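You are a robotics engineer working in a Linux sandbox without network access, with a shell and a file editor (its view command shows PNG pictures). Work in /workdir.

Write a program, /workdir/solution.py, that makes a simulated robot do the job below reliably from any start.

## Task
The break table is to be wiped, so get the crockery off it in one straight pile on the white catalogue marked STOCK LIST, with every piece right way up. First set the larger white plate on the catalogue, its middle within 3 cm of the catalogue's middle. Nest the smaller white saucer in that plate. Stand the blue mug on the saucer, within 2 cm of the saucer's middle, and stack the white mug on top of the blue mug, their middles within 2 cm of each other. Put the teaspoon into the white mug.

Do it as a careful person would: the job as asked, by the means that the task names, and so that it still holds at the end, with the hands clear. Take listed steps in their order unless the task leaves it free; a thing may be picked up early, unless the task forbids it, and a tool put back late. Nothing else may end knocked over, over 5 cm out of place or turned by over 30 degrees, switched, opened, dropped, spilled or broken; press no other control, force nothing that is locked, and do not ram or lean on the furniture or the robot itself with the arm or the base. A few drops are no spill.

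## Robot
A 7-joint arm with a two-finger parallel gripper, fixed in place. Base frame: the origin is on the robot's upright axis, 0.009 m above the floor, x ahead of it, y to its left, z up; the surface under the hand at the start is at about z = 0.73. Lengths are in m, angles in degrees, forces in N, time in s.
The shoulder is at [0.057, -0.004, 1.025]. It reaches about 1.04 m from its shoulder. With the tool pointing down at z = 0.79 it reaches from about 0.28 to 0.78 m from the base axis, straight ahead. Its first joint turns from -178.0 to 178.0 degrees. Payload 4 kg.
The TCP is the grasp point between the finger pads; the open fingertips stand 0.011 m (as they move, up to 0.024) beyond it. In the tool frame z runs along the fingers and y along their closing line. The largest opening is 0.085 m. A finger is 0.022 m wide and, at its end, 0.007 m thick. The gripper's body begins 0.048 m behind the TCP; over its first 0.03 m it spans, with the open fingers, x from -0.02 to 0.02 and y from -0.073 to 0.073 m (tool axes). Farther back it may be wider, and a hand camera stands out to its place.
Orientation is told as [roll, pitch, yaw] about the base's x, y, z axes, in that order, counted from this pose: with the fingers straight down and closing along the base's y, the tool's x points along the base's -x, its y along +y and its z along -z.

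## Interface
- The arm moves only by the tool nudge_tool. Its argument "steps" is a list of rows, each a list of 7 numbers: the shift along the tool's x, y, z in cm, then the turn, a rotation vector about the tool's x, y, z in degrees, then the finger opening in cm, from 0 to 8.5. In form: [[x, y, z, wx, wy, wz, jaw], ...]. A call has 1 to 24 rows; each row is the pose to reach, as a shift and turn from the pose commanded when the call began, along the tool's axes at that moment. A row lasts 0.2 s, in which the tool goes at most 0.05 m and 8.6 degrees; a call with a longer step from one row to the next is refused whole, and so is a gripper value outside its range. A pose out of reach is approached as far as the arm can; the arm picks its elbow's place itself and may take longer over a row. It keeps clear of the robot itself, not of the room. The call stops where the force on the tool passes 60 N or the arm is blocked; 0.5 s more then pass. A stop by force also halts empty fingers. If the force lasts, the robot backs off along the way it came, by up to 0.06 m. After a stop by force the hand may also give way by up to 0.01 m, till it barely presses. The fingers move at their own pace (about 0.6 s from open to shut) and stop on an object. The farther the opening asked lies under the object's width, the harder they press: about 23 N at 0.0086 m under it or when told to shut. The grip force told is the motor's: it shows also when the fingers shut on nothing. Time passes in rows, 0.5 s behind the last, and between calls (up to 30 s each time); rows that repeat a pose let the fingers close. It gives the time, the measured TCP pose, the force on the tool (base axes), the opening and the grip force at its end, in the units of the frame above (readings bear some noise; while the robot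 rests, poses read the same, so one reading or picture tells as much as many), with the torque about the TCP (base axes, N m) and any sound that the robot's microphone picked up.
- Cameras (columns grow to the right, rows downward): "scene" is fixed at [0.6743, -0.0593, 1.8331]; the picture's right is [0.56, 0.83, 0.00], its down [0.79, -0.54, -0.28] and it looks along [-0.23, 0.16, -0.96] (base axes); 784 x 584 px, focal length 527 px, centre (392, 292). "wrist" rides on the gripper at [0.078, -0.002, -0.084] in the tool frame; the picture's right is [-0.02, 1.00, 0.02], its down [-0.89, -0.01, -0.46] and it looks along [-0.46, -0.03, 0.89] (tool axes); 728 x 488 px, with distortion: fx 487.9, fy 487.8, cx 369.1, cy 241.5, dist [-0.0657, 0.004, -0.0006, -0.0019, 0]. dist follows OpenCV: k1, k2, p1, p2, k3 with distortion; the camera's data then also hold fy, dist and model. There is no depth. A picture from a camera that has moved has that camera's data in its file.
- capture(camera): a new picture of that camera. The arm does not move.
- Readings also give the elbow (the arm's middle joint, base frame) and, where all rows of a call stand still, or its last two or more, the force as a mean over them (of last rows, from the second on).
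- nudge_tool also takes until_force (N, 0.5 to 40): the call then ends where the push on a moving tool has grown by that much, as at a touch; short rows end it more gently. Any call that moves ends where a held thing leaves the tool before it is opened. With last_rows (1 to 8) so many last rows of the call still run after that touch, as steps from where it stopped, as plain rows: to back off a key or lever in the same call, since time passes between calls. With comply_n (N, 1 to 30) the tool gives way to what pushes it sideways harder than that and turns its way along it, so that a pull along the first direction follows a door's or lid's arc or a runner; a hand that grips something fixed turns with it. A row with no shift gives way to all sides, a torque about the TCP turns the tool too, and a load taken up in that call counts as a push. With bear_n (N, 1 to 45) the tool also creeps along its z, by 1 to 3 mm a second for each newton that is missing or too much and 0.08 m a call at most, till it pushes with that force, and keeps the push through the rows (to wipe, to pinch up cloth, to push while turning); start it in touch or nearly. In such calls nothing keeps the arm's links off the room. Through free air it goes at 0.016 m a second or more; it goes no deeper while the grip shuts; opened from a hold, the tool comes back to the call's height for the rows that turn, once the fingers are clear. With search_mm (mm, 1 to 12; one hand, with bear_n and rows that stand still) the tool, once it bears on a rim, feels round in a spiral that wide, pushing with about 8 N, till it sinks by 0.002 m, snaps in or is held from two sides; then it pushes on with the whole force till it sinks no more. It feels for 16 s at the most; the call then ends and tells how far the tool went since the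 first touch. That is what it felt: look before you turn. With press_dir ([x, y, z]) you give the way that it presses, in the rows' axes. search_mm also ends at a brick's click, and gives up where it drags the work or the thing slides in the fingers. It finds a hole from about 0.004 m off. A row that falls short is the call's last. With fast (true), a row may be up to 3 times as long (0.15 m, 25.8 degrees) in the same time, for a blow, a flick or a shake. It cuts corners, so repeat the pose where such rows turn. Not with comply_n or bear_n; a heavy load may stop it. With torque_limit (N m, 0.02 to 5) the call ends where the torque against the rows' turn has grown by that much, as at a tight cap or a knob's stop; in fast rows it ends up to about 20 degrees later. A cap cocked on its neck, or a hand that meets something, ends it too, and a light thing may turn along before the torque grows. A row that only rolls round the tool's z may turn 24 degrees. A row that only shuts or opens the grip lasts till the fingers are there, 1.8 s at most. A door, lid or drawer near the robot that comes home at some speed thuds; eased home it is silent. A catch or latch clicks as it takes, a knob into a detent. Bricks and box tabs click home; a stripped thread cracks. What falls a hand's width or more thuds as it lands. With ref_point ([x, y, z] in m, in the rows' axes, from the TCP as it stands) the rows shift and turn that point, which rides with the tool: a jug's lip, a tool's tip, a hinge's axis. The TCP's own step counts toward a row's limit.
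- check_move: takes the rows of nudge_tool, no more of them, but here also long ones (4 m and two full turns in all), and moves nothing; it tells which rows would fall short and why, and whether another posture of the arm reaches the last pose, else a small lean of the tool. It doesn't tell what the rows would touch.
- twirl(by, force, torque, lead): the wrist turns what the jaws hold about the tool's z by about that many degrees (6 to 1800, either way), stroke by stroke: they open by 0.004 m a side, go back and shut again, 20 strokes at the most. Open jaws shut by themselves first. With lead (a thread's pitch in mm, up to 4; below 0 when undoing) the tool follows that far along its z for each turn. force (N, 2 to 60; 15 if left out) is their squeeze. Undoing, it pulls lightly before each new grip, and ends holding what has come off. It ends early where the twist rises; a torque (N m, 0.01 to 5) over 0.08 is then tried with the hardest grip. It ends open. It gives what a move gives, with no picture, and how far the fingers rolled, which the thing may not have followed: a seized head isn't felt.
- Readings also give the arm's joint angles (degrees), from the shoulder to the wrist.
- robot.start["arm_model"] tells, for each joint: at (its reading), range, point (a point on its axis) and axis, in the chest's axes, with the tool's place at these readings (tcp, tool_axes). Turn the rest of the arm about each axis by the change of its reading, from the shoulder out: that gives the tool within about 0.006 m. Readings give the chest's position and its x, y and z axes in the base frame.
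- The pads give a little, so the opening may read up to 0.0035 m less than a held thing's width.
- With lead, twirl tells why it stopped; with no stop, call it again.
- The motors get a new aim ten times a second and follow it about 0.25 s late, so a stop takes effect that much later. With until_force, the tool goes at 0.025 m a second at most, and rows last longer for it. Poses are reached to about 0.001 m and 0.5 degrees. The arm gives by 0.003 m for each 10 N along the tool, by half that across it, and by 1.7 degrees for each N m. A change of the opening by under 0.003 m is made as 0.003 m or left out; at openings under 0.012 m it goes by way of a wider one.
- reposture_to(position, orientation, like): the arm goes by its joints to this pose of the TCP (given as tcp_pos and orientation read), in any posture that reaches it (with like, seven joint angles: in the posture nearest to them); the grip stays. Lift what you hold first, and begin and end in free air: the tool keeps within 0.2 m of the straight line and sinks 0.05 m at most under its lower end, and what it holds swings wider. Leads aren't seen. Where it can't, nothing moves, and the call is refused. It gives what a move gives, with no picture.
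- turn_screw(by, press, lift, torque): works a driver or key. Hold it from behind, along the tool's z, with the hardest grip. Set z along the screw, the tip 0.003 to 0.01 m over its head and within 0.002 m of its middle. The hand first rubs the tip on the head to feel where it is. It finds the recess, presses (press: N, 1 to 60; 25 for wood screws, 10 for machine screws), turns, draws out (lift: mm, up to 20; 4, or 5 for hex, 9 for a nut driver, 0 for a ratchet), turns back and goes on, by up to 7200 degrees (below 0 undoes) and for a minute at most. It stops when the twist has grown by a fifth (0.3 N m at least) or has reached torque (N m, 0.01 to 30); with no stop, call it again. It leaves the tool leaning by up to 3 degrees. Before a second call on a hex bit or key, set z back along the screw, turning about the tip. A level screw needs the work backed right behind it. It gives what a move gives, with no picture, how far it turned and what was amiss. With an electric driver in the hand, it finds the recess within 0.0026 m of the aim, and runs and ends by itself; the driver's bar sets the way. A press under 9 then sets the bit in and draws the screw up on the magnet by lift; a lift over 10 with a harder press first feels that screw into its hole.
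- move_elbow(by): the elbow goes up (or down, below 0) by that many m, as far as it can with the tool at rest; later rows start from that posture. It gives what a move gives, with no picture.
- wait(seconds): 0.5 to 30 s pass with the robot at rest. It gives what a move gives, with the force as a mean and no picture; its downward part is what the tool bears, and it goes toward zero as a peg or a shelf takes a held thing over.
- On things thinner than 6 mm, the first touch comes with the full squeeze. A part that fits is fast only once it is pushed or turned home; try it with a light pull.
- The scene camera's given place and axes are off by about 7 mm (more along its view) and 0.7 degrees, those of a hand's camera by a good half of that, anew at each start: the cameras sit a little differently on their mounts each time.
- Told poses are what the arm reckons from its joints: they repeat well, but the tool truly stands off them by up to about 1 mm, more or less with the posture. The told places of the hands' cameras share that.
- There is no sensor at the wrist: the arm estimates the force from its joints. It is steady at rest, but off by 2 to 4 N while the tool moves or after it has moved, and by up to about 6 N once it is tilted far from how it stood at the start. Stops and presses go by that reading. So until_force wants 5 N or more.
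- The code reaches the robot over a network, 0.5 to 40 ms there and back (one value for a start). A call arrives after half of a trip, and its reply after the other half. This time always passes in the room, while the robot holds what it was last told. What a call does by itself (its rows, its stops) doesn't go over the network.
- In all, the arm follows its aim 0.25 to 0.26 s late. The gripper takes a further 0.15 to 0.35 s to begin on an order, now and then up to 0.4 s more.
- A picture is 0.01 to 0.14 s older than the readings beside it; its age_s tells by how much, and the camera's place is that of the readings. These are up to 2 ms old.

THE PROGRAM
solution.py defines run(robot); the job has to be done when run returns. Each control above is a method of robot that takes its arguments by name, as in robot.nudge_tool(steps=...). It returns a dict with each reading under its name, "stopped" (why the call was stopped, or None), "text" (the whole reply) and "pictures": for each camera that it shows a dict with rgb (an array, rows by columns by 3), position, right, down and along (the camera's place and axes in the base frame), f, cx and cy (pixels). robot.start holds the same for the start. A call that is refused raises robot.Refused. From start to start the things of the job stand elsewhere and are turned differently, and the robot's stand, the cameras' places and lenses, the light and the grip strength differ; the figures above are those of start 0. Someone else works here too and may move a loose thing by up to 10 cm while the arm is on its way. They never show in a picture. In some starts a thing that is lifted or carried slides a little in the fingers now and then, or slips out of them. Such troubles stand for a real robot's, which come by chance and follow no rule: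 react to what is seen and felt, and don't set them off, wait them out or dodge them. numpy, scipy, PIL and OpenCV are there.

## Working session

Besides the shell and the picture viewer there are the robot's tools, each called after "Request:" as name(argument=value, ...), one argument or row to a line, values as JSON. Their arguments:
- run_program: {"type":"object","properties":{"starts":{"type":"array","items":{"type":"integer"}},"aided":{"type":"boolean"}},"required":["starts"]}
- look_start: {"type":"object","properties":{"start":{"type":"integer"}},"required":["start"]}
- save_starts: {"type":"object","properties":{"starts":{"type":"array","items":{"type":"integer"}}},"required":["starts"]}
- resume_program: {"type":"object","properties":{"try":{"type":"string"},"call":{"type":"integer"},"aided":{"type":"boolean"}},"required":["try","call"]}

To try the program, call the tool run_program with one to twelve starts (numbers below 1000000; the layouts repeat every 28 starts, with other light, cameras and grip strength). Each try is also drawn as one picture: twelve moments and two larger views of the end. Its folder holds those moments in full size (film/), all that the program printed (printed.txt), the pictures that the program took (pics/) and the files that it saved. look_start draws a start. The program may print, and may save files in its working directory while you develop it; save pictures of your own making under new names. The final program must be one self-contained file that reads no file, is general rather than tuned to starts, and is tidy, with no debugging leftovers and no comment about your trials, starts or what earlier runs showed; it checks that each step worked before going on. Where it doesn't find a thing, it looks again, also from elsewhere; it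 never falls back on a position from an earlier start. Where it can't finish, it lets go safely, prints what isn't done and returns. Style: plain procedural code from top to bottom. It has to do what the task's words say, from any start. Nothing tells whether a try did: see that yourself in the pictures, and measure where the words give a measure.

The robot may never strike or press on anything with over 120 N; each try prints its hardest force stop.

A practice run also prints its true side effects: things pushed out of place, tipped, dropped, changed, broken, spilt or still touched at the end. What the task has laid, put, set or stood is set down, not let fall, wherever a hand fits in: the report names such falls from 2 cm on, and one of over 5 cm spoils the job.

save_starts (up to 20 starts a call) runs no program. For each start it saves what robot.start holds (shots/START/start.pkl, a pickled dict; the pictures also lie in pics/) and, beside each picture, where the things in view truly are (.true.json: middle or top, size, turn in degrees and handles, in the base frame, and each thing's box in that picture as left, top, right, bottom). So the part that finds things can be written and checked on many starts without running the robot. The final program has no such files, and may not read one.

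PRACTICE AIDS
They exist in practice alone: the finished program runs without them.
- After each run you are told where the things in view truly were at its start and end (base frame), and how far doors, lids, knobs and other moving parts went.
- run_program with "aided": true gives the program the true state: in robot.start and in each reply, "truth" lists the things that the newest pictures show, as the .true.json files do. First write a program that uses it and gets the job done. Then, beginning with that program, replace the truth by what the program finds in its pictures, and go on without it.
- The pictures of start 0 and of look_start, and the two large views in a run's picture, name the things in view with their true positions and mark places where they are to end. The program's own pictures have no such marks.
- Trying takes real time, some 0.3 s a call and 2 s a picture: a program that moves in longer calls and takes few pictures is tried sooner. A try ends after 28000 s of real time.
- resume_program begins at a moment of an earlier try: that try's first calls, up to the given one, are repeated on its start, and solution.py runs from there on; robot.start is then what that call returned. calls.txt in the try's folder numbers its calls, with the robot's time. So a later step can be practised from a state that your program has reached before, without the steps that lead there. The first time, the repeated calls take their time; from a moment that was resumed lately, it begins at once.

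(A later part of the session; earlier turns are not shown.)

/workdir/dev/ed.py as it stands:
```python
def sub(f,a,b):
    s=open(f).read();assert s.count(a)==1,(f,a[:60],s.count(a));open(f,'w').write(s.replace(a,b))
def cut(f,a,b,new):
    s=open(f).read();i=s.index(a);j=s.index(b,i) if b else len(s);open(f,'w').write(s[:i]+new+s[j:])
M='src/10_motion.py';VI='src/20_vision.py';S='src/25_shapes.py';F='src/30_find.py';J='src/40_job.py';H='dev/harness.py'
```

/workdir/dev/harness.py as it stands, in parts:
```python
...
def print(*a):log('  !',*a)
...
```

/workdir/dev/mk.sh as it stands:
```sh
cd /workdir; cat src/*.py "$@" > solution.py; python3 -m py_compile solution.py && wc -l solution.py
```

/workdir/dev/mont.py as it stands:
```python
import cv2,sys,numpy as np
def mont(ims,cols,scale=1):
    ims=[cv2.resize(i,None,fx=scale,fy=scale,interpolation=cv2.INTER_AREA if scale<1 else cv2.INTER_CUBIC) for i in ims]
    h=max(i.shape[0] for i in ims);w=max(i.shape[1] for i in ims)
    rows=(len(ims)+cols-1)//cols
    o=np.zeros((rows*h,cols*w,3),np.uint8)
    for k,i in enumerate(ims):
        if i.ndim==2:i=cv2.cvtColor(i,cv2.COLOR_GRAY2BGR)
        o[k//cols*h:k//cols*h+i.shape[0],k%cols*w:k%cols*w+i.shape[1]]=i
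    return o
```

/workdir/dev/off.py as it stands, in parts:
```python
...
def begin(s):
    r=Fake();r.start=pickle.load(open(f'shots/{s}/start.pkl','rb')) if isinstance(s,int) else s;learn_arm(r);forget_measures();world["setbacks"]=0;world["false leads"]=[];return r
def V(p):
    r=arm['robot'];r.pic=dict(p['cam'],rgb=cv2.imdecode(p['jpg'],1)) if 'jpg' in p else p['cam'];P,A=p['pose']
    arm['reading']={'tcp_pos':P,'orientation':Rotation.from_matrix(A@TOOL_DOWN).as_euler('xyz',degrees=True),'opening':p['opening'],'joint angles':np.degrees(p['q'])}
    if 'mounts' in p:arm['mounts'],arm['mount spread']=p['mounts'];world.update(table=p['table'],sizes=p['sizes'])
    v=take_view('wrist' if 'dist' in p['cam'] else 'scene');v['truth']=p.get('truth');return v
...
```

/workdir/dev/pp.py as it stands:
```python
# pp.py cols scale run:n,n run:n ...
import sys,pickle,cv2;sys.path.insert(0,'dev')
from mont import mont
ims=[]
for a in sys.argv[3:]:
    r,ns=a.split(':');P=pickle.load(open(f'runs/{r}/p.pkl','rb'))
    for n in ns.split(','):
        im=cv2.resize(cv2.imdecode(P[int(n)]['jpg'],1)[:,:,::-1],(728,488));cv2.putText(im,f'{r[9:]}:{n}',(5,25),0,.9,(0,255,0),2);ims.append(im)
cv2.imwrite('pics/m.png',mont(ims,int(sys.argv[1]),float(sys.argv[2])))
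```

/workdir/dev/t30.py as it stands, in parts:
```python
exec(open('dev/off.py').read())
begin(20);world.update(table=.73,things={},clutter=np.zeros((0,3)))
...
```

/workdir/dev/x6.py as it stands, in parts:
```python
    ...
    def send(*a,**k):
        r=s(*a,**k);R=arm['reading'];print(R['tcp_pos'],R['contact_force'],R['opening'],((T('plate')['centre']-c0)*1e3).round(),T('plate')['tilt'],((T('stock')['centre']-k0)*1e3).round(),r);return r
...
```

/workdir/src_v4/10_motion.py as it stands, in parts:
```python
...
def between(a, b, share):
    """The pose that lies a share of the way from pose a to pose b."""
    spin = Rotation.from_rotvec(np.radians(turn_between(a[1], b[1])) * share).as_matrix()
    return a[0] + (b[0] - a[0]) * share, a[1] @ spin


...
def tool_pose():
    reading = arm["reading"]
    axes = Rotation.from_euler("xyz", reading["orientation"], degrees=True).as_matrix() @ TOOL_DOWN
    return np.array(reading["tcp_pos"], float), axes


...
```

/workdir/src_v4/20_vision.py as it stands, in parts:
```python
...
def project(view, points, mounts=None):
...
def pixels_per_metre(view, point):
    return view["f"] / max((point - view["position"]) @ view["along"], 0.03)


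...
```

Request:
resume_program(
  try="017_start35",
  call=47,
  aided=true,
)

```text
start 35: the program ran to its end; ended at 144 s after 3 calls; force stops 0; side effects: none; picture: runs/029_start35/film.png
truly, at the start (base frame, m): side plate middle [0.679, -0.355, 0.818], turned -91.0 degrees; stock catalogue middle [0.719, 0.052, 0.769], turned -83.0 degrees; saucer middle [0.505, 0.307, 0.816], turned -91.0 degrees; mug middle [0.504, 0.29, 0.762], turned -91.0 degrees; mug middle [0.679, -0.372, 0.762], turned -91.0 degrees; teaspoon middle [0.557, -0.234, 0.723], turned -104.0 degrees; marker box middle [0.704, 0.033, 0.74], turned -83.0 degrees
truly, at the end (base frame, m): side plate middle [0.723, 0.055, 0.786], turned -61.0 degrees; stock catalogue middle [0.719, 0.052, 0.77], turned -83.0 degrees; saucer middle [0.505, 0.307, 0.816], turned -91.0 degrees; mug middle [0.504, 0.29, 0.762], turned -91.0 degrees; mug middle [0.679, -0.372, 0.762], turned -91.0 degrees; teaspoon middle [0.557, -0.234, 0.723], turned -104.0 degrees; marker pen middle [0.843, -0.305, 0.724], turned -21.0 degrees; pencil box middle [0.65, 0.368, 0.742], turned -52.0 degrees; empty snack jar middle [0.994, -0.168, 0.846], turned -104.0 degrees
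[0.6441, 0.0063, 0.8003] [-1.0, -0.2, 1.9] 0.0156 [ 1.  1. -1.] 1 [0. 0. 0.] None
[0.6473, 0.0091, 0.8072] [-0.6, -0.7, -1.3] 0.0279 [ 1.  2. -1.] 0 [0. 0. 1.] None
[0.6003, -0.0191, 0.8883] [0.5, -0.6, 0.7] 0.0279 [ 1.  2. -1.] 0 [0. 0. 1.] None
```

Request:
resume_program(
  try="017_start36",
  call=48,
  aided=true,
)

```text
start 36: the program ran to its end; ended at 154 s after 3 calls; force stops 0; side effects: none; picture: runs/030_start36/film.png
truly, at the start (base frame, m): side plate middle [0.704, 0.009, 0.828], turned -83.0 degrees; stock catalogue middle [0.69, 0.419, 0.779], turned -75.0 degrees; saucer middle [0.443, 0.644, 0.827], turned -83.0 degrees; mug middle [0.445, 0.626, 0.772], turned -83.0 degrees; mug middle [0.706, -0.008, 0.772], turned -83.0 degrees; teaspoon middle [0.597, 0.22, 0.733], turned -9.0 degrees
truly, at the end (base frame, m): side plate middle [0.695, 0.421, 0.796], turned -19.0 degrees; stock catalogue middle [0.69, 0.419, 0.78], turned -75.0 degrees; saucer middle [0.443, 0.644, 0.827], turned -83.0 degrees; mug middle [0.445, 0.626, 0.772], turned -83.0 degrees; mug middle [0.706, -0.008, 0.772], turned -83.0 degrees; teaspoon middle [0.597, 0.22, 0.733], turned -9.0 degrees; marker box middle [0.677, 0.397, 0.75], turned -75.0 degrees; pencil box middle [0.619, 0.703, 0.8], turned 25.0 degrees; empty snack jar middle [0.943, 0.188, 0.843], turned -18.0 degrees; marker pen middle [0.872, 0.053, 0.735], turned -57.0 degrees
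[0.6149, 0.3663, 0.8169] [0.3, 1.9, 1.5] 0.0161 [ 1.  1. -3.] 2 [0. 0. 1.] None
[0.6178, 0.3694, 0.824] [0.7, 0.1, -0.7] 0.0283 [ 2.  1. -4.] 0 [0. 0. 1.] None
[0.5727, 0.3388, 0.9031] [0.5, 1.9, 0.7] 0.0283 [ 2.  1. -4.] 0 [0. 0. 1.] None
```

```bash
cd /workdir && ls runs | tail -5 && grep -n -A17 'def leave_dish' src/40_job.py
```

```text
026_start102
027_start104
028_start102
029_start35
030_start36
166:def leave_dish(name, target):
167-    """Open the fingers round the brim of a dish that rests on a target, and draw them away."""
168-    place, axes = tool_pose()
169-    upper, out = axes[:, 1] * np.sign(axes[2, 1]), -0.025 * axes[:, 2]
170-    lower_tip = place + TCP_TO_TIP * axes[:, 2] - 0.011 * upper
171-    sink = max(0.0, lower_tip[2] - target[2] - 0.002) if name == "plate" else 0.0
172-    send([(place + (0.004 * upper - sink * UP) * share, axes) for share in (0, 0.25, 0.5, 0.75, 1, 1)], [0.016] * 6)
173-    if name == "plate":
174-        # The brim still lies on the lower pad: steepen that, so that the plate slides off and is not dragged along.
175-        pivot, spin = lower_tip - sink * UP, turn(np.cross(UP, axes[:, 2]), 18)
176-        steep = pivot + out * [0.4, 0.4, 0] + spin @ (place + 0.01 * upper - lower_tip), spin @ axes
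177-        send([between(tool_pose(), steep, share) for share in (0.15, 0.4, 0.65, 0.85, 1)], np.linspace(0.016, 0.028, 5))
178-    place, axes = tool_pose()
179-    glide([(place + out * [1, 1, 0.2 if name == "plate" else 1], axes), (place + 2 * out, axes),
180-           (place + 2.5 * out + 0.05 * UP, axes)], 0.01)
181-
182-
183-def set_down(piece, hold, target):
```

```bash
cd /workdir && python3 - <<'E'
exec(open('dev/ed.py').read())
sub(J,'''        send([between(tool_pose(), steep, share) for share in (0.15, 0.4, 0.65, 0.85, 1)], np.linspace(0.016, 0.028, 5))
''','''        send([between(tool_pose(), steep, share) for share in (0.15, 0.4, 0.65, 0.85, 1)],
             np.linspace(0.016, 0.028, 5))
''')
E
awk 'length>120' src/*.py; cp -r src src_v5; sh dev/mk.sh dev/harness.py
```

```text
1642 solution.py
```

Request:
run_program(
  starts=[82,83,85,87,89,91,93,95,96,97,98,99],
  aided=true,
)

```text
start 82: the program ran to its end; ended at 516 s after 177 calls; force stops 0; side effects: none; picture: runs/031_start82/film.png
truly, at the start (base frame, m): side plate middle [0.643, -0.454, 0.845], turned -96.0 degrees; stock catalogue middle [0.723, -0.04, 0.795], turned -88.0 degrees; saucer middle [0.527, 0.242, 0.843], turned -96.0 degrees; mug middle [0.525, 0.225, 0.787], turned -96.0 degrees; teaspoon middle [0.576, -0.311, 0.747], turned -115.0 degrees; marker box middle [0.706, -0.059, 0.765], turned -88.0 degrees; pencil box middle [0.725, 0.246, 0.785], turned -74.0 degrees
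truly, at the end (base frame, m): side plate middle [0.733, -0.041, 0.812], turned -60.0 degrees; stock catalogue middle [0.723, -0.04, 0.796], turned -88.0 degrees; saucer middle [0.739, -0.04, 0.818], turned -110.0 degrees; mug middle [0.734, -0.056, 0.862], turned -107.0 degrees; mug middle [0.747, -0.055, 0.953], turned -64.0 degrees; teaspoon middle [0.758, -0.031, 0.975], turned -155.0 degrees
Done.|VERDICT ok [10, 6, 1, 0, 20] [16, 6, 44, 91, 22] [0, 0, 0, 0, 1, 64] cpu 66

start 83: the program ran to its end; ended at 483 s after 170 calls; force stops 0; side effects: none; picture: runs/031_start83/film.png
truly, at the start (base frame, m): side plate middle [0.668, -0.346, 0.865], turned -89.0 degrees; stock catalogue middle [0.696, 0.086, 0.814], turned -81.0 degrees; saucer middle [0.461, 0.348, 0.864], turned -89.0 degrees; mug middle [0.461, 0.33, 0.806], turned -89.0 degrees; mug middle [0.668, -0.364, 0.806], turned -89.0 degrees; teaspoon middle [0.576, -0.217, 0.765], turned 28.0 degrees
truly, at the end (base frame, m): side plate middle [0.697, 0.088, 0.831], turned -57.0 degrees; stock catalogue middle [0.696, 0.086, 0.815], turned -81.0 degrees; saucer middle [0.699, 0.089, 0.838], turned -106.0 degrees; mug middle [0.691, 0.073, 0.882], turned -115.0 degrees; mug middle [0.71, 0.075, 0.976], turned -54.0 degrees; teaspoon middle [0.718, 0.081, 0.999], turned 154.0 degrees
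Done.|VERDICT ok [2, 2, 1, 0, 21] [16, 7, 44, 94, 23] [0, 0, 0, 0, 1, 64] cpu 97

start 85: the program ran to its end; ended at 466 s after 172 calls; force stops 0; side effects: none; picture: runs/031_start85/film.png
truly, at the start (base frame, m): side plate middle [0.668, -0.077, 0.845], turned -84.0 degrees; stock catalogue middle [0.661, 0.345, 0.795], turned -76.0 degrees; saucer middle [0.411, 0.581, 0.843], turned -84.0 degrees; mug middle [0.412, 0.563, 0.787], turned -84.0 degrees; mug middle [0.67, -0.094, 0.787], turned -84.0 degrees; teaspoon middle [0.52, 0.119, 0.747], turned -151.0 degrees
truly, at the end (base frame, m): side plate middle [0.667, 0.348, 0.812], turned -34.0 degrees; stock catalogue middle [0.661, 0.345, 0.796], turned -76.0 degrees; saucer middle [0.666, 0.346, 0.818], turned -128.0 degrees; mug middle [0.66, 0.33, 0.862], turned -105.0 degrees; mug middle [0.679, 0.337, 0.953], turned -39.0 degrees; teaspoon middle [0.677, 0.367, 0.976], turned -118.0 degrees
white mug: the white mug is no longer where it was|Done.|VERDICT ok [7, 2, 2, 1, 22] [16, 6, 44, 91, 23] [0, 0, 0, 0, 2, 65] cpu 84

start 87: the program ran to its end; ended at 769 s after 250 calls; force stops 0; side effects: none; picture: runs/031_start87/film.png
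truly, at the start (base frame, m): side plate middle [0.675, -0.174, 0.83], turned -85.0 degrees; stock catalogue middle [0.673, 0.237, 0.781], turned -77.0 degrees; saucer middle [0.432, 0.47, 0.828], turned -85.0 degrees; mug middle [0.433, 0.452, 0.774], turned -85.0 degrees; mug middle [0.677, -0.192, 0.774], turned -85.0 degrees; teaspoon middle [0.455, -0.087, 0.734], turned -76.0 degrees
truly, at the end (base frame, m): side plate middle [0.673, 0.238, 0.797], turned -54.0 degrees; stock catalogue middle [0.673, 0.237, 0.782], turned -77.0 degrees; saucer middle [0.676, 0.243, 0.803], turned -128.0 degrees; mug middle [0.673, 0.227, 0.846], turned -101.0 degrees; mug middle [0.687, 0.23, 0.935], turned -53.0 degrees; teaspoon middle [0.695, 0.251, 0.956], turned -158.0 degrees
spoon: the spoon slipped out of the fingers|spoon: the spoon did not go into the mug|Done.|VERDICT ok [1, 6, 1, 0, 20] [15, 6, 43, 89, 21] [0, 0, 0, 0, 1, 64] cpu 99

start 89: the program ran to its end; ended at 504 s after 182 calls; force stops 0; side effects: none; picture: runs/031_start89/film.png
truly, at the start (base frame, m): side plate middle [0.644, -0.26, 0.836], turned -96.0 degrees; stock catalogue middle [0.722, 0.154, 0.786], turned -88.0 degrees; saucer middle [0.525, 0.436, 0.835], turned -96.0 degrees; mug middle [0.523, 0.418, 0.779], turned -96.0 degrees; teaspoon middle [0.568, -0.057, 0.738], turned -16.0 degrees
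truly, at the end (base frame, m): side plate middle [0.724, 0.155, 0.803], turned -45.0 degrees; stock catalogue middle [0.722, 0.154, 0.787], turned -88.0 degrees; saucer middle [0.727, 0.159, 0.81], turned -133.0 degrees; mug middle [0.718, 0.145, 0.853], turned -123.0 degrees; mug middle [0.737, 0.144, 0.944], turned -62.0 degrees; teaspoon middle [0.754, 0.165, 0.969], turned -166.0 degrees
Done.|VERDICT ok [2, 5, 1, 1, 26] [16, 7, 43, 91, 25] [0, 0, 0, 0, 2, 70] cpu 73

start 91: the program ran to its end; ended at 533 s after 194 calls; force stops 0; side effects: none; picture: runs/031_start91/film.png
truly, at the start (base frame, m): side plate middle [0.679, -0.355, 0.818], turned -91.0 degrees; stock catalogue middle [0.719, 0.052, 0.769], turned -83.0 degrees; saucer middle [0.505, 0.307, 0.816], turned -91.0 degrees; mug middle [0.504, 0.29, 0.762], turned -91.0 degrees; mug middle [0.679, -0.372, 0.762], turned -91.0 degrees; teaspoon middle [0.557, -0.234, 0.723], turned -104.0 degrees
truly, at the end (base frame, m): side plate middle [0.722, 0.055, 0.785], turned -61.0 degrees; stock catalogue middle [0.719, 0.052, 0.77], turned -83.0 degrees; saucer middle [0.724, 0.058, 0.791], turned -136.0 degrees; mug middle [0.722, 0.04, 0.834], turned -97.0 degrees; mug middle [0.735, 0.044, 0.923], turned -52.0 degrees; teaspoon middle [0.742, 0.069, 0.944], turned -143.0 degrees
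Done.|VERDICT ok [4, 4, 1, 1, 21] [15, 6, 43, 89, 21] [0, 0, 0, 0, 2, 65] cpu 88

start 93: the program ran to its end; ended at 482 s after 177 calls; force stops 0; side effects: none; picture: runs/031_start93/film.png
truly, at the start (base frame, m): side plate middle [0.732, -0.359, 0.835], turned -85.0 degrees; stock catalogue middle [0.734, 0.056, 0.786], turned -77.0 degrees; saucer middle [0.493, 0.293, 0.833], turned -86.0 degrees; mug middle [0.494, 0.275, 0.779], turned -85.0 degrees; mug middle [0.733, -0.376, 0.779], turned -85.0 degrees; teaspoon middle [0.549, -0.013, 0.739], turned 139.0 degrees
truly, at the end (base frame, m): side plate middle [0.744, 0.056, 0.803], turned -41.0 degrees; stock catalogue middle [0.733, 0.056, 0.787], turned -77.0 degrees; saucer middle [0.746, 0.059, 0.809], turned -132.0 degrees; mug middle [0.744, 0.041, 0.852], turned -101.0 degrees; mug middle [0.757, 0.044, 0.941], turned -57.0 degrees; teaspoon middle [0.767, 0.048, 0.963], turned 151.0 degrees
Done.|VERDICT ok [11, 4, 2, 0, 22] [16, 6, 43, 89, 22] [0, 0, 0, 0, 2, 64] cpu 68

start 95: the program ran to its end; ended at 840 s after 256 calls; force stops 0; side effects: mug tipped; mug was dropped, not set down; mug was let fall 7 cm into its place; picture: runs/031_start95/film.png
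truly, at the start (base frame, m): side plate middle [0.707, -0.073, 0.824], turned -86.0 degrees; stock catalogue middle [0.71, 0.34, 0.774], turned -78.0 degrees; saucer middle [0.471, 0.577, 0.822], turned -85.0 degrees; mug middle [0.472, 0.56, 0.767], turned -86.0 degrees; mug middle [0.709, -0.091, 0.767], turned -86.0 degrees; teaspoon middle [0.704, 0.084, 0.728], turned -90.0 degrees
truly, at the end (base frame, m): 
blue mug: the blue mug slipped out of the fingers|blue mug: the blue mug is not to be seen|blue mug: the blue mug is not to be seen|blue mug: the blue mug is not to be seen|blue mug: the blue mug is not to be seen|blue mug: the blue mug is no longer where it was|Not done, not in place: blue mug, white mug, spoon|VERDICT BAD [9, 3, 230, 617, 157] [15, 6, -46, 16, -39] [0, 0, 0, 89, 0, 0] cpu 789

start 96: the program ran to its end; ended at 447 s after 163 calls; force stops 0; side effects: none; picture: runs/031_start96/film.png
truly, at the start (base frame, m): side plate middle [0.643, -0.117, 0.859], turned -92.0 degrees; stock catalogue middle [0.691, 0.313, 0.807], turned -84.0 degrees; saucer middle [0.468, 0.586, 0.857], turned -92.0 degrees; mug middle [0.468, 0.568, 0.8], turned -92.0 degrees; mug middle [0.642, -0.135, 0.8], turned -92.0 degrees; teaspoon middle [0.473, 0.238, 0.758], turned 8.0 degrees
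truly, at the end (base frame, m): side plate middle [0.697, 0.314, 0.825], turned -46.0 degrees; stock catalogue middle [0.691, 0.313, 0.808], turned -84.0 degrees; saucer middle [0.694, 0.312, 0.831], turned -125.0 degrees; mug middle [0.682, 0.299, 0.876], turned -128.0 degrees; mug middle [0.705, 0.298, 0.969], turned -54.0 degrees; teaspoon middle [0.715, 0.323, 0.993], turned -158.0 degrees
Done.|VERDICT ok [6, 4, 2, 1, 23] [17, 6, 45, 93, 24] [0, 0, 0, 0, 2, 66] cpu 116

start 97: the program ran to its end; ended at 432 s after 164 calls; force stops 0; side effects: none; picture: runs/031_start97/film.png
truly, at the start (base frame, m): side plate middle [0.712, -0.06, 0.849], turned -87.0 degrees; stock catalogue middle [0.725, 0.369, 0.798], turned -79.0 degrees; saucer middle [0.482, 0.621, 0.847], turned -87.0 degrees; mug middle [0.483, 0.602, 0.79], turned -87.0 degrees; mug middle [0.713, -0.078, 0.79], turned -87.0 degrees; teaspoon middle [0.503, 0.138, 0.749], turned -125.0 degrees
truly, at the end (base frame, m): side plate middle [0.729, 0.371, 0.815], turned -88.0 degrees; stock catalogue middle [0.725, 0.369, 0.799], turned -79.0 degrees; saucer middle [0.73, 0.371, 0.822], turned -118.0 degrees; mug middle [0.725, 0.354, 0.866], turned -108.0 degrees; mug middle [0.744, 0.358, 0.959], turned -46.0 degrees; teaspoon middle [0.743, 0.39, 0.982], turned -123.0 degrees
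Done.|VERDICT ok [4, 1, 1, 1, 22] [16, 7, 44, 93, 23] [0, 0, 0, 0, 2, 65] cpu 73

start 98: the program ran to its end; ended at 525 s after 185 calls; force stops 0; side effects: none; picture: runs/031_start98/film.png
truly, at the start (base frame, m): side plate middle [0.716, -0.244, 0.848], turned -84.0 degrees; stock catalogue middle [0.704, 0.177, 0.797], turned -76.0 degrees; saucer middle [0.452, 0.41, 0.846], turned -84.0 degrees; mug middle [0.453, 0.393, 0.79], turned -84.0 degrees; mug middle [0.718, -0.262, 0.79], turned -84.0 degrees; teaspoon middle [0.593, -0.036, 0.75], turned 174.0 degrees; marker box middle [0.691, 0.156, 0.768], turned -76.0 degrees
truly, at the end (base frame, m): side plate middle [0.707, 0.18, 0.815], turned -45.0 degrees; stock catalogue middle [0.704, 0.177, 0.799], turned -76.0 degrees; saucer middle [0.708, 0.18, 0.821], turned -107.0 degrees; mug middle [0.703, 0.163, 0.864], turned -106.0 degrees; mug middle [0.722, 0.168, 0.956], turned -43.0 degrees; teaspoon middle [0.731, 0.186, 0.98], turned -166.0 degrees
white mug: the white mug is no longer where it was|Done.|VERDICT ok [4, 1, 0, 1, 23] [16, 6, 43, 92, 24] [0, 0, 0, 0, 0, 68] cpu 75

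start 99: the program ran to its end; ended at 550 s after 204 calls; force stops 0; side effects: none; picture: runs/031_start99/film.png
truly, at the start (base frame, m): side plate middle [0.708, -0.144, 0.859], turned -90.0 degrees; stock catalogue middle [0.744, 0.283, 0.808], turned -82.0 degrees; saucer middle [0.515, 0.548, 0.858], turned -90.0 degrees; mug middle [0.515, 0.529, 0.801], turned -90.0 degrees; mug middle [0.708, -0.162, 0.801], turned -90.0 degrees; teaspoon middle [0.525, 0.199, 0.76], turned 128.0 degrees
truly, at the end (base frame, m): side plate middle [0.752, 0.282, 0.826], turned -48.0 degrees; stock catalogue middle [0.744, 0.283, 0.809], turned -82.0 degrees; saucer middle [0.75, 0.285, 0.832], turned -112.0 degrees; mug middle [0.743, 0.269, 0.876], turned -114.0 degrees; mug middle [0.762, 0.271, 0.969], turned -54.0 degrees; teaspoon middle [0.774, 0.295, 0.992], turned -155.0 degrees; empty snack jar middle [0.971, 0.042, 0.883], turned -26.0 degrees
blue mug: the blue mug is no longer where it was|spoon: the spoon slipped out of the fingers|spoon: the spoon slipped out of the fingers|Done.|VERDICT ok [8, 4, 1, 1, 25] [17, 6, 44, 93, 23] [0, 0, 0, 0, 4, 65] cpu 132
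```

```bash
cd /workdir && grep -m1 -B16 -A22 'slipped' runs/031_start95/log.txt | cut -c1-210; echo ...; tail -22 runs/031_start95/log.txt | cut -c1-200
```

```text
 205.8     send carry [0.6534, 0.3117, 0.841] F [-0.3, -1.3, -1.5] o 0.0033 36.4  
 210.4   ~ set_down saucer world [  3.   1. -17.] hand [ 0. -6. -0.] yaw -117.0 -118.0 tilt 12 4
 210.4     send set_down [0.6538, 0.3114, 0.8178] F [-0.1, -1.9, 0.6] o 0.0026 35.8 stopped in row 20: the force on the tool changed by as much as was ask 
 212.5     send set_down [0.6559, 0.3131, 0.8203] F [-0.8, -1.2, 0.2] o 0.0158 0.3  
 215.8     send set_down [0.6083, 0.2872, 0.9017] F [0.9, -1.7, 0.3] o 0.0158 0.0  
 224.9     reposture [27. 34. -2. 52.  1. 70. -0.] None
 229.5 measure 25 saucer [0.719, 0.347, 0.807] err [-0.3  0.1 -0.5] tilt 1.1/0 yaw 119 sup [1. 1.] su 1.0 size 0.988
 235.5 measure 27 blue mug [0.47, 0.577, 0.814] err [0.3 0.1 0.3] tilt 0.9/0 yaw 2 sup [1. 1.] su 1.3 size 0.991
 235.5 route 625 0.0 [53. 43.  1. 73. -0. 38. -1.]
 239.1     send take_piece [0.4971, 0.5512, 0.9136] F [0.2, -0.3, -0.1] o 0.03 0.0  
 240.8     send take_piece [0.4969, 0.5527, 0.8651] F [0.1, -0.6, 1.0] o 0.03 0.0  
 244.2     send take_piece [0.4961, 0.552, 0.8044] F [-0.7, 0.3, 1.1] o 0.03 0.1  
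 245.9     send take_piece [0.4958, 0.5521, 0.8049] F [-0.9, 0.5, 2.2] o 0.0089 41.4  
 248.0   ~ carry mug0 world [ 98. -40. -15.] hand [-27.  99. 119.] yaw -84.0 -116.0 tilt 0 88
 248.0   ~ carry pencil box world [6. 3. 0.] hand [-43.   0.  96.] yaw 121.0 124.0 tilt 180 180
 248.0     send carry [0.4972, 0.5531, 0.9078] F [-0.6, 0.3, 2.1] o 0.0 32.2 stopped in row 9: the held thing left the tool; the commanded pose is  
 248.0   ! Setback with the blue mug: the blue mug slipped out of the fingers
 249.5     send let_go [0.4971, 0.5529, 0.9079] F [-0.8, 1.2, 1.8] o 0.0221 0.0  
 264.1   ~ locate mug0 world [ 2. -3. -2.] hand [-172.   33.  183.] yaw -116.0 -117.0 tilt 88 89
 264.1     reposture [  91.   13.   18.  110. -100.  -31.   76.] None
 278.6 measure 31 FAILED blue mug [0.559, 0.55, 0.738] err [-12.3  62.1 -54.4] tilt 39.8/89 yaw 124 sup [0.64] su 0.0 size 0.991
 278.6 inspect FAILED blue mug [0.47 0.58 0.81] 32
 278.6 slow inspect 12
 278.6 route 4 0 [ 31.  17. -32.  76.   4.  83. 122.]
 293.9 spot blue mug [] 0
 293.9 slow sightings 27
 293.9 slow sightings 12
 293.9 slow sightings 13
 293.9 slow sightings 13
 293.9 slow sightings 16
 293.9 slow sightings 15
 293.9 slow sightings 13
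 293.9 slow sightings 26
 293.9 spot blue mug ['blue mug [0.512, 0.483, 0.826] err [-11.  -33.2  83.3] tilt 78.6/89 yaw 117 sup [0.62] su 0.0 size 0.991'] 1
 293.9 slow scout 134
 343.9     reposture [  6.   9. -17. 115.  99. -36. -73.] None
 346.2 inspect FAILED blue mug [0.51 0.48 0.83] 42
 346.2 slow inspect 12
 346.2   ! Setback with the blue mug: the blue mug is not to be seen
...
 718.9 slow sightings 15
 718.9 slow sightings 14
 718.9 slow sightings 14
 718.9 slow sightings 28
 718.9 spot blue mug ['blue mug [0.532, 0.485, 0.851] err [-15.  -41.2  57.8] tilt 16.6/89 yaw 118 sup [0.59] su 0.1 size 1.000'] 1
 718.9 slow scout 141
 756.9     reposture [ 59.  27.  11.  66.   6.  65. -25.] None
 772.2     reposture [ 68.  10.  -1. 114. -96. -37.  72.] None
 774.3 inspect FAILED blue mug [0.53 0.48 0.85] 93
 774.3 slow inspect 13
 774.3   ! Setback with the blue mug: the blue mug is not to be seen
 788.9     reposture [55. 29.  2. 61. -1. 64.  1.] None
 806.1     reposture [ 15.  23.   8.  96. 108. -65. -70.] None
 808.4 measure 94 blue mug [0.558, 0.48, 0.759] err [9.7 7.8 1.3] tilt 71.4/89 yaw -120 sup [0.56 0.61] su 0.5 size 0.900
 808.4 slow inspect 6
 808.4 route 105 1.37 [ 48.  61. -22. 111. -47. -80. -59.]
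 814.6     send take_piece [0.5265, 0.4577, 0.8569] F [-0.4, -1.3, 1.2] o 0.0304 0.1  
 816.4     send take_piece [0.5277, 0.4579, 0.8076] F [2.0, -0.2, 0.8] o 0.0304 0.0  
 816.4   ! Setback with the blue mug: the blue mug is no longer where it was
 819.2     send None [0.5278, 0.4576, 1.1096] F [0.9, -1.5, 1.6] o 0.0304 0.0  
 819.2   ! Not done, not in place: blue mug, white mug, spoon
 819.2   ! VERDICT BAD [9, 3, 230, 617, 157] [15, 6, -46, 16, -39] [0, 0, 0, 89, 0, 0] cpu 789
```

```bash
cd /workdir; grep -m1 -B12 -A3 'did not go into' runs/031_start87/log.txt | cut -c1-190
```

```text
 531.5     send put_spoon [0.4161, 0.0201, 1.1174] F [2.9, 2.4, 0.9] o 0.0853 0.2  
 550.1     reposture [ -2.  10.  10.  82.  -2.  88. 114.] None
 552.6     send put_spoon [0.4455, -0.0606, 0.8701] F [0.9, 1.7, 1.6] o 0.0853 0.1  
 554.8     send put_spoon [0.4462, -0.0606, 0.8707] F [1.6, 1.5, 1.1] o 0.024 0.0  
 559.2     send put_spoon [0.4466, -0.0598, 0.7793] F [-0.5, -0.1, 1.8] o 0.024 0.0  
 564.1     send put_spoon [0.4462, -0.0595, 0.7512] F [1.0, 0.9, 2.2] o 0.024 0.1 stopped in row 22: the force on the tool changed by as much as was ask 
 564.8     send put_spoon [0.4465, -0.0596, 0.7522] F [0.8, 0.9, 1.6] o 0.024 0.1  
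 566.4     send put_spoon [0.4465, -0.0597, 0.7522] F [0.8, 1.0, 1.4] o 0.0081 27.8  
 570.1     send carry [0.4469, -0.0607, 1.0721] F [-0.2, 1.8, -0.9] o 0.0081 27.1  
 574.8     send carry [0.6895, 0.2622, 1.0819] F [1.9, 2.4, -1.2] o 0.0081 28.0  
 579.1     send put_spoon [0.6854, 0.2568, 1.0368] F [0.7, -1.8, -3.3] o 0.0081 27.7 stopped in row 19: the force on the tool changed by as much as was ask 
 581.9     send put_spoon [0.6896, 0.262, 1.1114] F [0.0, -0.1, -4.0] o 0.0081 27.6  
 581.9   ! Setback with the spoon: the spoon did not go into the mug
 589.0     send let_go [0.4464, -0.0591, 1.1508] F [1.6, 2.3, 0.4] o 0.0081 27.8  
 608.7     send let_go [0.4465, -0.0601, 0.7719] F [0.4, 0.7, -0.2] o 0.0081 27.7  
 612.5     send let_go [0.4466, -0.0599, 0.7521] F [1.2, 3.3, 0.5] o 0.0081 27.9 stopped in row 16: the force on the tool changed by as much as was ask 
```

```bash
cd /workdir; python3 dev/pp.py 3 0.6 031_start95:29,30,31,33,94,95; cat dev/x2.py dev/x2a.py | cut -c1-220; grep -c . runs/031_start95/calls.txt; grep ' 24[5-9]\.[0-9] s' runs/031_start95/calls.txt; grep -l 'mug.*tilt [0-9]* \(8[5-9]\|9[0-5]\)$' runs/*/log.txt
```

```text
# own drop test: opens the fingers on the way, to practise picking things up again
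DROPS={};_carry=carry;_learn=learn_arm
def learn_arm(robot):
    _learn(robot);g=np.random.default_rng(int(robot.start['pictures']['scene']['rgb'].sum())+SEED);DROPS.clear()
    for names in WHICH:DROPS[names[g.integers(len(names))]]=g.uniform(*SHARE)
def carry(thing,hold,route,stride,*a,**k):
    n=thing['name']
    if n in DROPS and stride==0.025 and (n!='spoon' or a):
        s=DROPS.pop(n);_carry(thing,hold,[between(tool_pose(),route[0],s)],stride);set_jaw(0.04);set_jaw(0.04);set_jaw(0)
        track(arm['robot'].capture(camera='scene'));L=[v[2] for k,v in LAST.items() if n.split()[-1] in k];t=min(L,key=lambda t:level_gap(t['centre'],tool_pose()[0]))
        log('  ! DROP',n,round(s,2),t['centre'],t['tilt']);route=[tool_pose()]
    _carry(thing,hold,route,stride,*a,**k)
SEED=0;WHICH=[('plate','saucer'),('blue mug','white mug')];SHARE=(0,.9);CPU_CAP=300
256
89 245.9 s nudge_tool
90 248.0 s nudge_tool
91 249.5 s nudge_tool
runs/017_start28/log.txt
runs/017_start30/log.txt
runs/017_start31/log.txt
runs/017_start32/log.txt
runs/017_start34/log.txt
runs/017_start35/log.txt
runs/017_start36/log.txt
runs/017_start38/log.txt
runs/017_start39/log.txt
runs/031_start95/log.txt
```

View /workdir/pics/m.png

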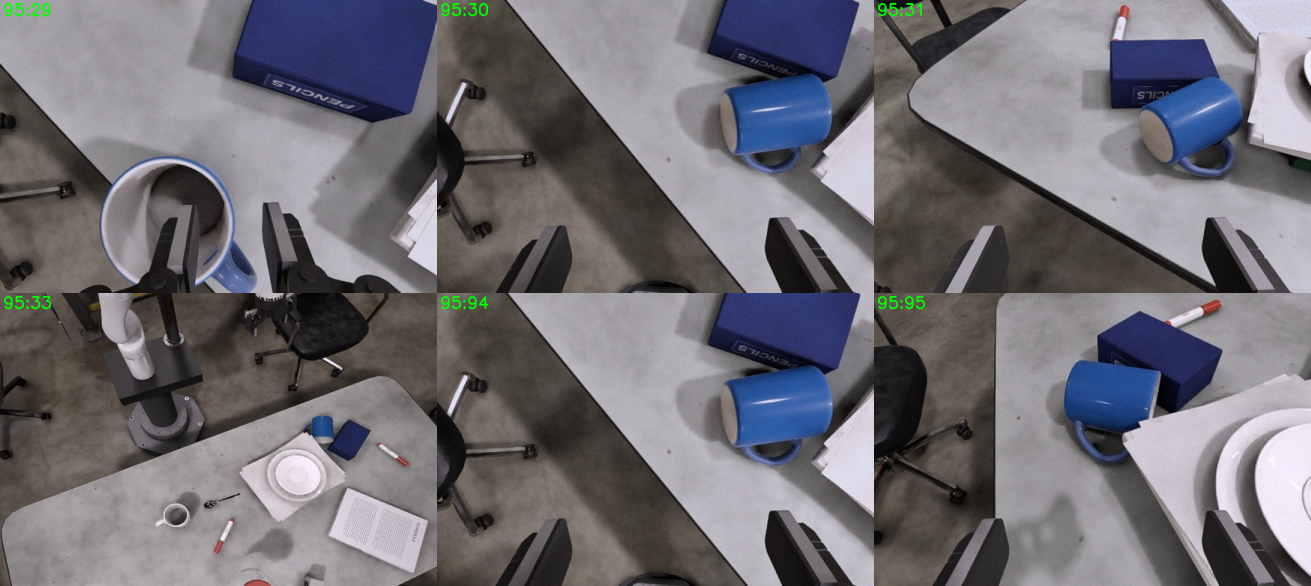

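```bash
cd /workdir && cat > dev/t31.py <<'E'
exec(open('dev/off.py').read())
ims=[]
for r in ['017_start%d'%s for s in (28,30,31,32,34,35,36,38,39)]+['031_start95']:
    P=pickle.load(open(f'runs/{r}/p.pkl','rb'));begin(int(r[9:])%28)
    L=[(k,t) for k,p in enumerate(P) for t in p['truth'] if t['name']=='mug' and t['tilt']>60]
    k,t=L[min(3,len(L)-1)];print(r,L[0][0],len(P),t['centre'],t['size'],t['tilt'],t['yaw'],round(t['centre'][2]-P[k]['table'],3),L[-1][1]['centre'])
    if t['centre'][2]>.6:
        n=0
        for k,t in L:
            if 'dist' not in P[k]['cam']:continue
            v=V(P[k]);c=np.array(t['centre']);x,y=project(v,c);z=pixels_per_metre(v,c)
            if 60<x<670 and 60<y<400 and z>900:
                im=cv2.resize(cv2.getRectSubPix(v['rgb'][:,:,::-1].copy(),(int(.22*z),)*2,(x,y)),(210,210));cv2.putText(im,f'{r[9:]}:{k}',(3,14),0,.5,(0,255,0),1);ims.append(im);n+=1
                if n==3:break
print(L[-1][1])
cv2.imwrite('pics/m.png',mont(ims,6,1))
E
python3 dev/t31.py
```

```text
017_start28 37 81 [0.485, 0.535, 0.76] [0.116, 0.078, 0.095] 89 -167.0 0.027 [0.485, 0.535, 0.76]
017_start30 45 67 [0.308, 0.418, 0.029] [0.118, 0.08, 0.097] 89 -108.0 -0.726 [0.308, 0.418, 0.029]
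017_start31 44 117 [0.696, -0.06, 0.757] [0.113, 0.076, 0.093] 89 21.0 0.028 [0.696, -0.06, 0.757]
017_start32 38 62 [0.542, 0.557, 0.792] [0.119, 0.08, 0.098] 89 -94.0 0.029 [0.542, 0.557, 0.792]
017_start34 16 121 [0.644, -0.165, 0.789] [0.118, 0.079, 0.097] 89 -39.0 0.021 [0.644, -0.165, 0.789]
017_start35 33 53 [0.478, 0.237, 0.745] [0.112, 0.076, 0.092] 89 -142.0 0.028 [0.478, 0.237, 0.745]
017_start36 39 95 [0.811, 0.218, 0.756] [0.113, 0.076, 0.092] 89 -72.0 0.025 [0.811, 0.218, 0.756]
017_start38 38 58 [0.125, 1.085, 0.021] [0.116, 0.078, 0.095] 89 -134.0 -0.709 [0.125, 1.085, 0.021]
017_start39 36 64 [0.475, 0.487, 0.751] [0.114, 0.076, 0.093] 89 -55.0 0.025 [0.475, 0.487, 0.751]
031_start95 30 97 [0.572, 0.515, 0.751] [0.114, 0.076, 0.093] 89 -117.0 0.031 [0.572, 0.515, 0.751]
{'name': 'mug', 'centre': [0.572, 0.515, 0.751], 'size': [0.114, 0.076, 0.093], 'yaw': -117.0, 'tilt': 89, 'foot_top_z': [0.691, 0.811], 'handles': [[0.557, 0.47, 0.728]]}
```

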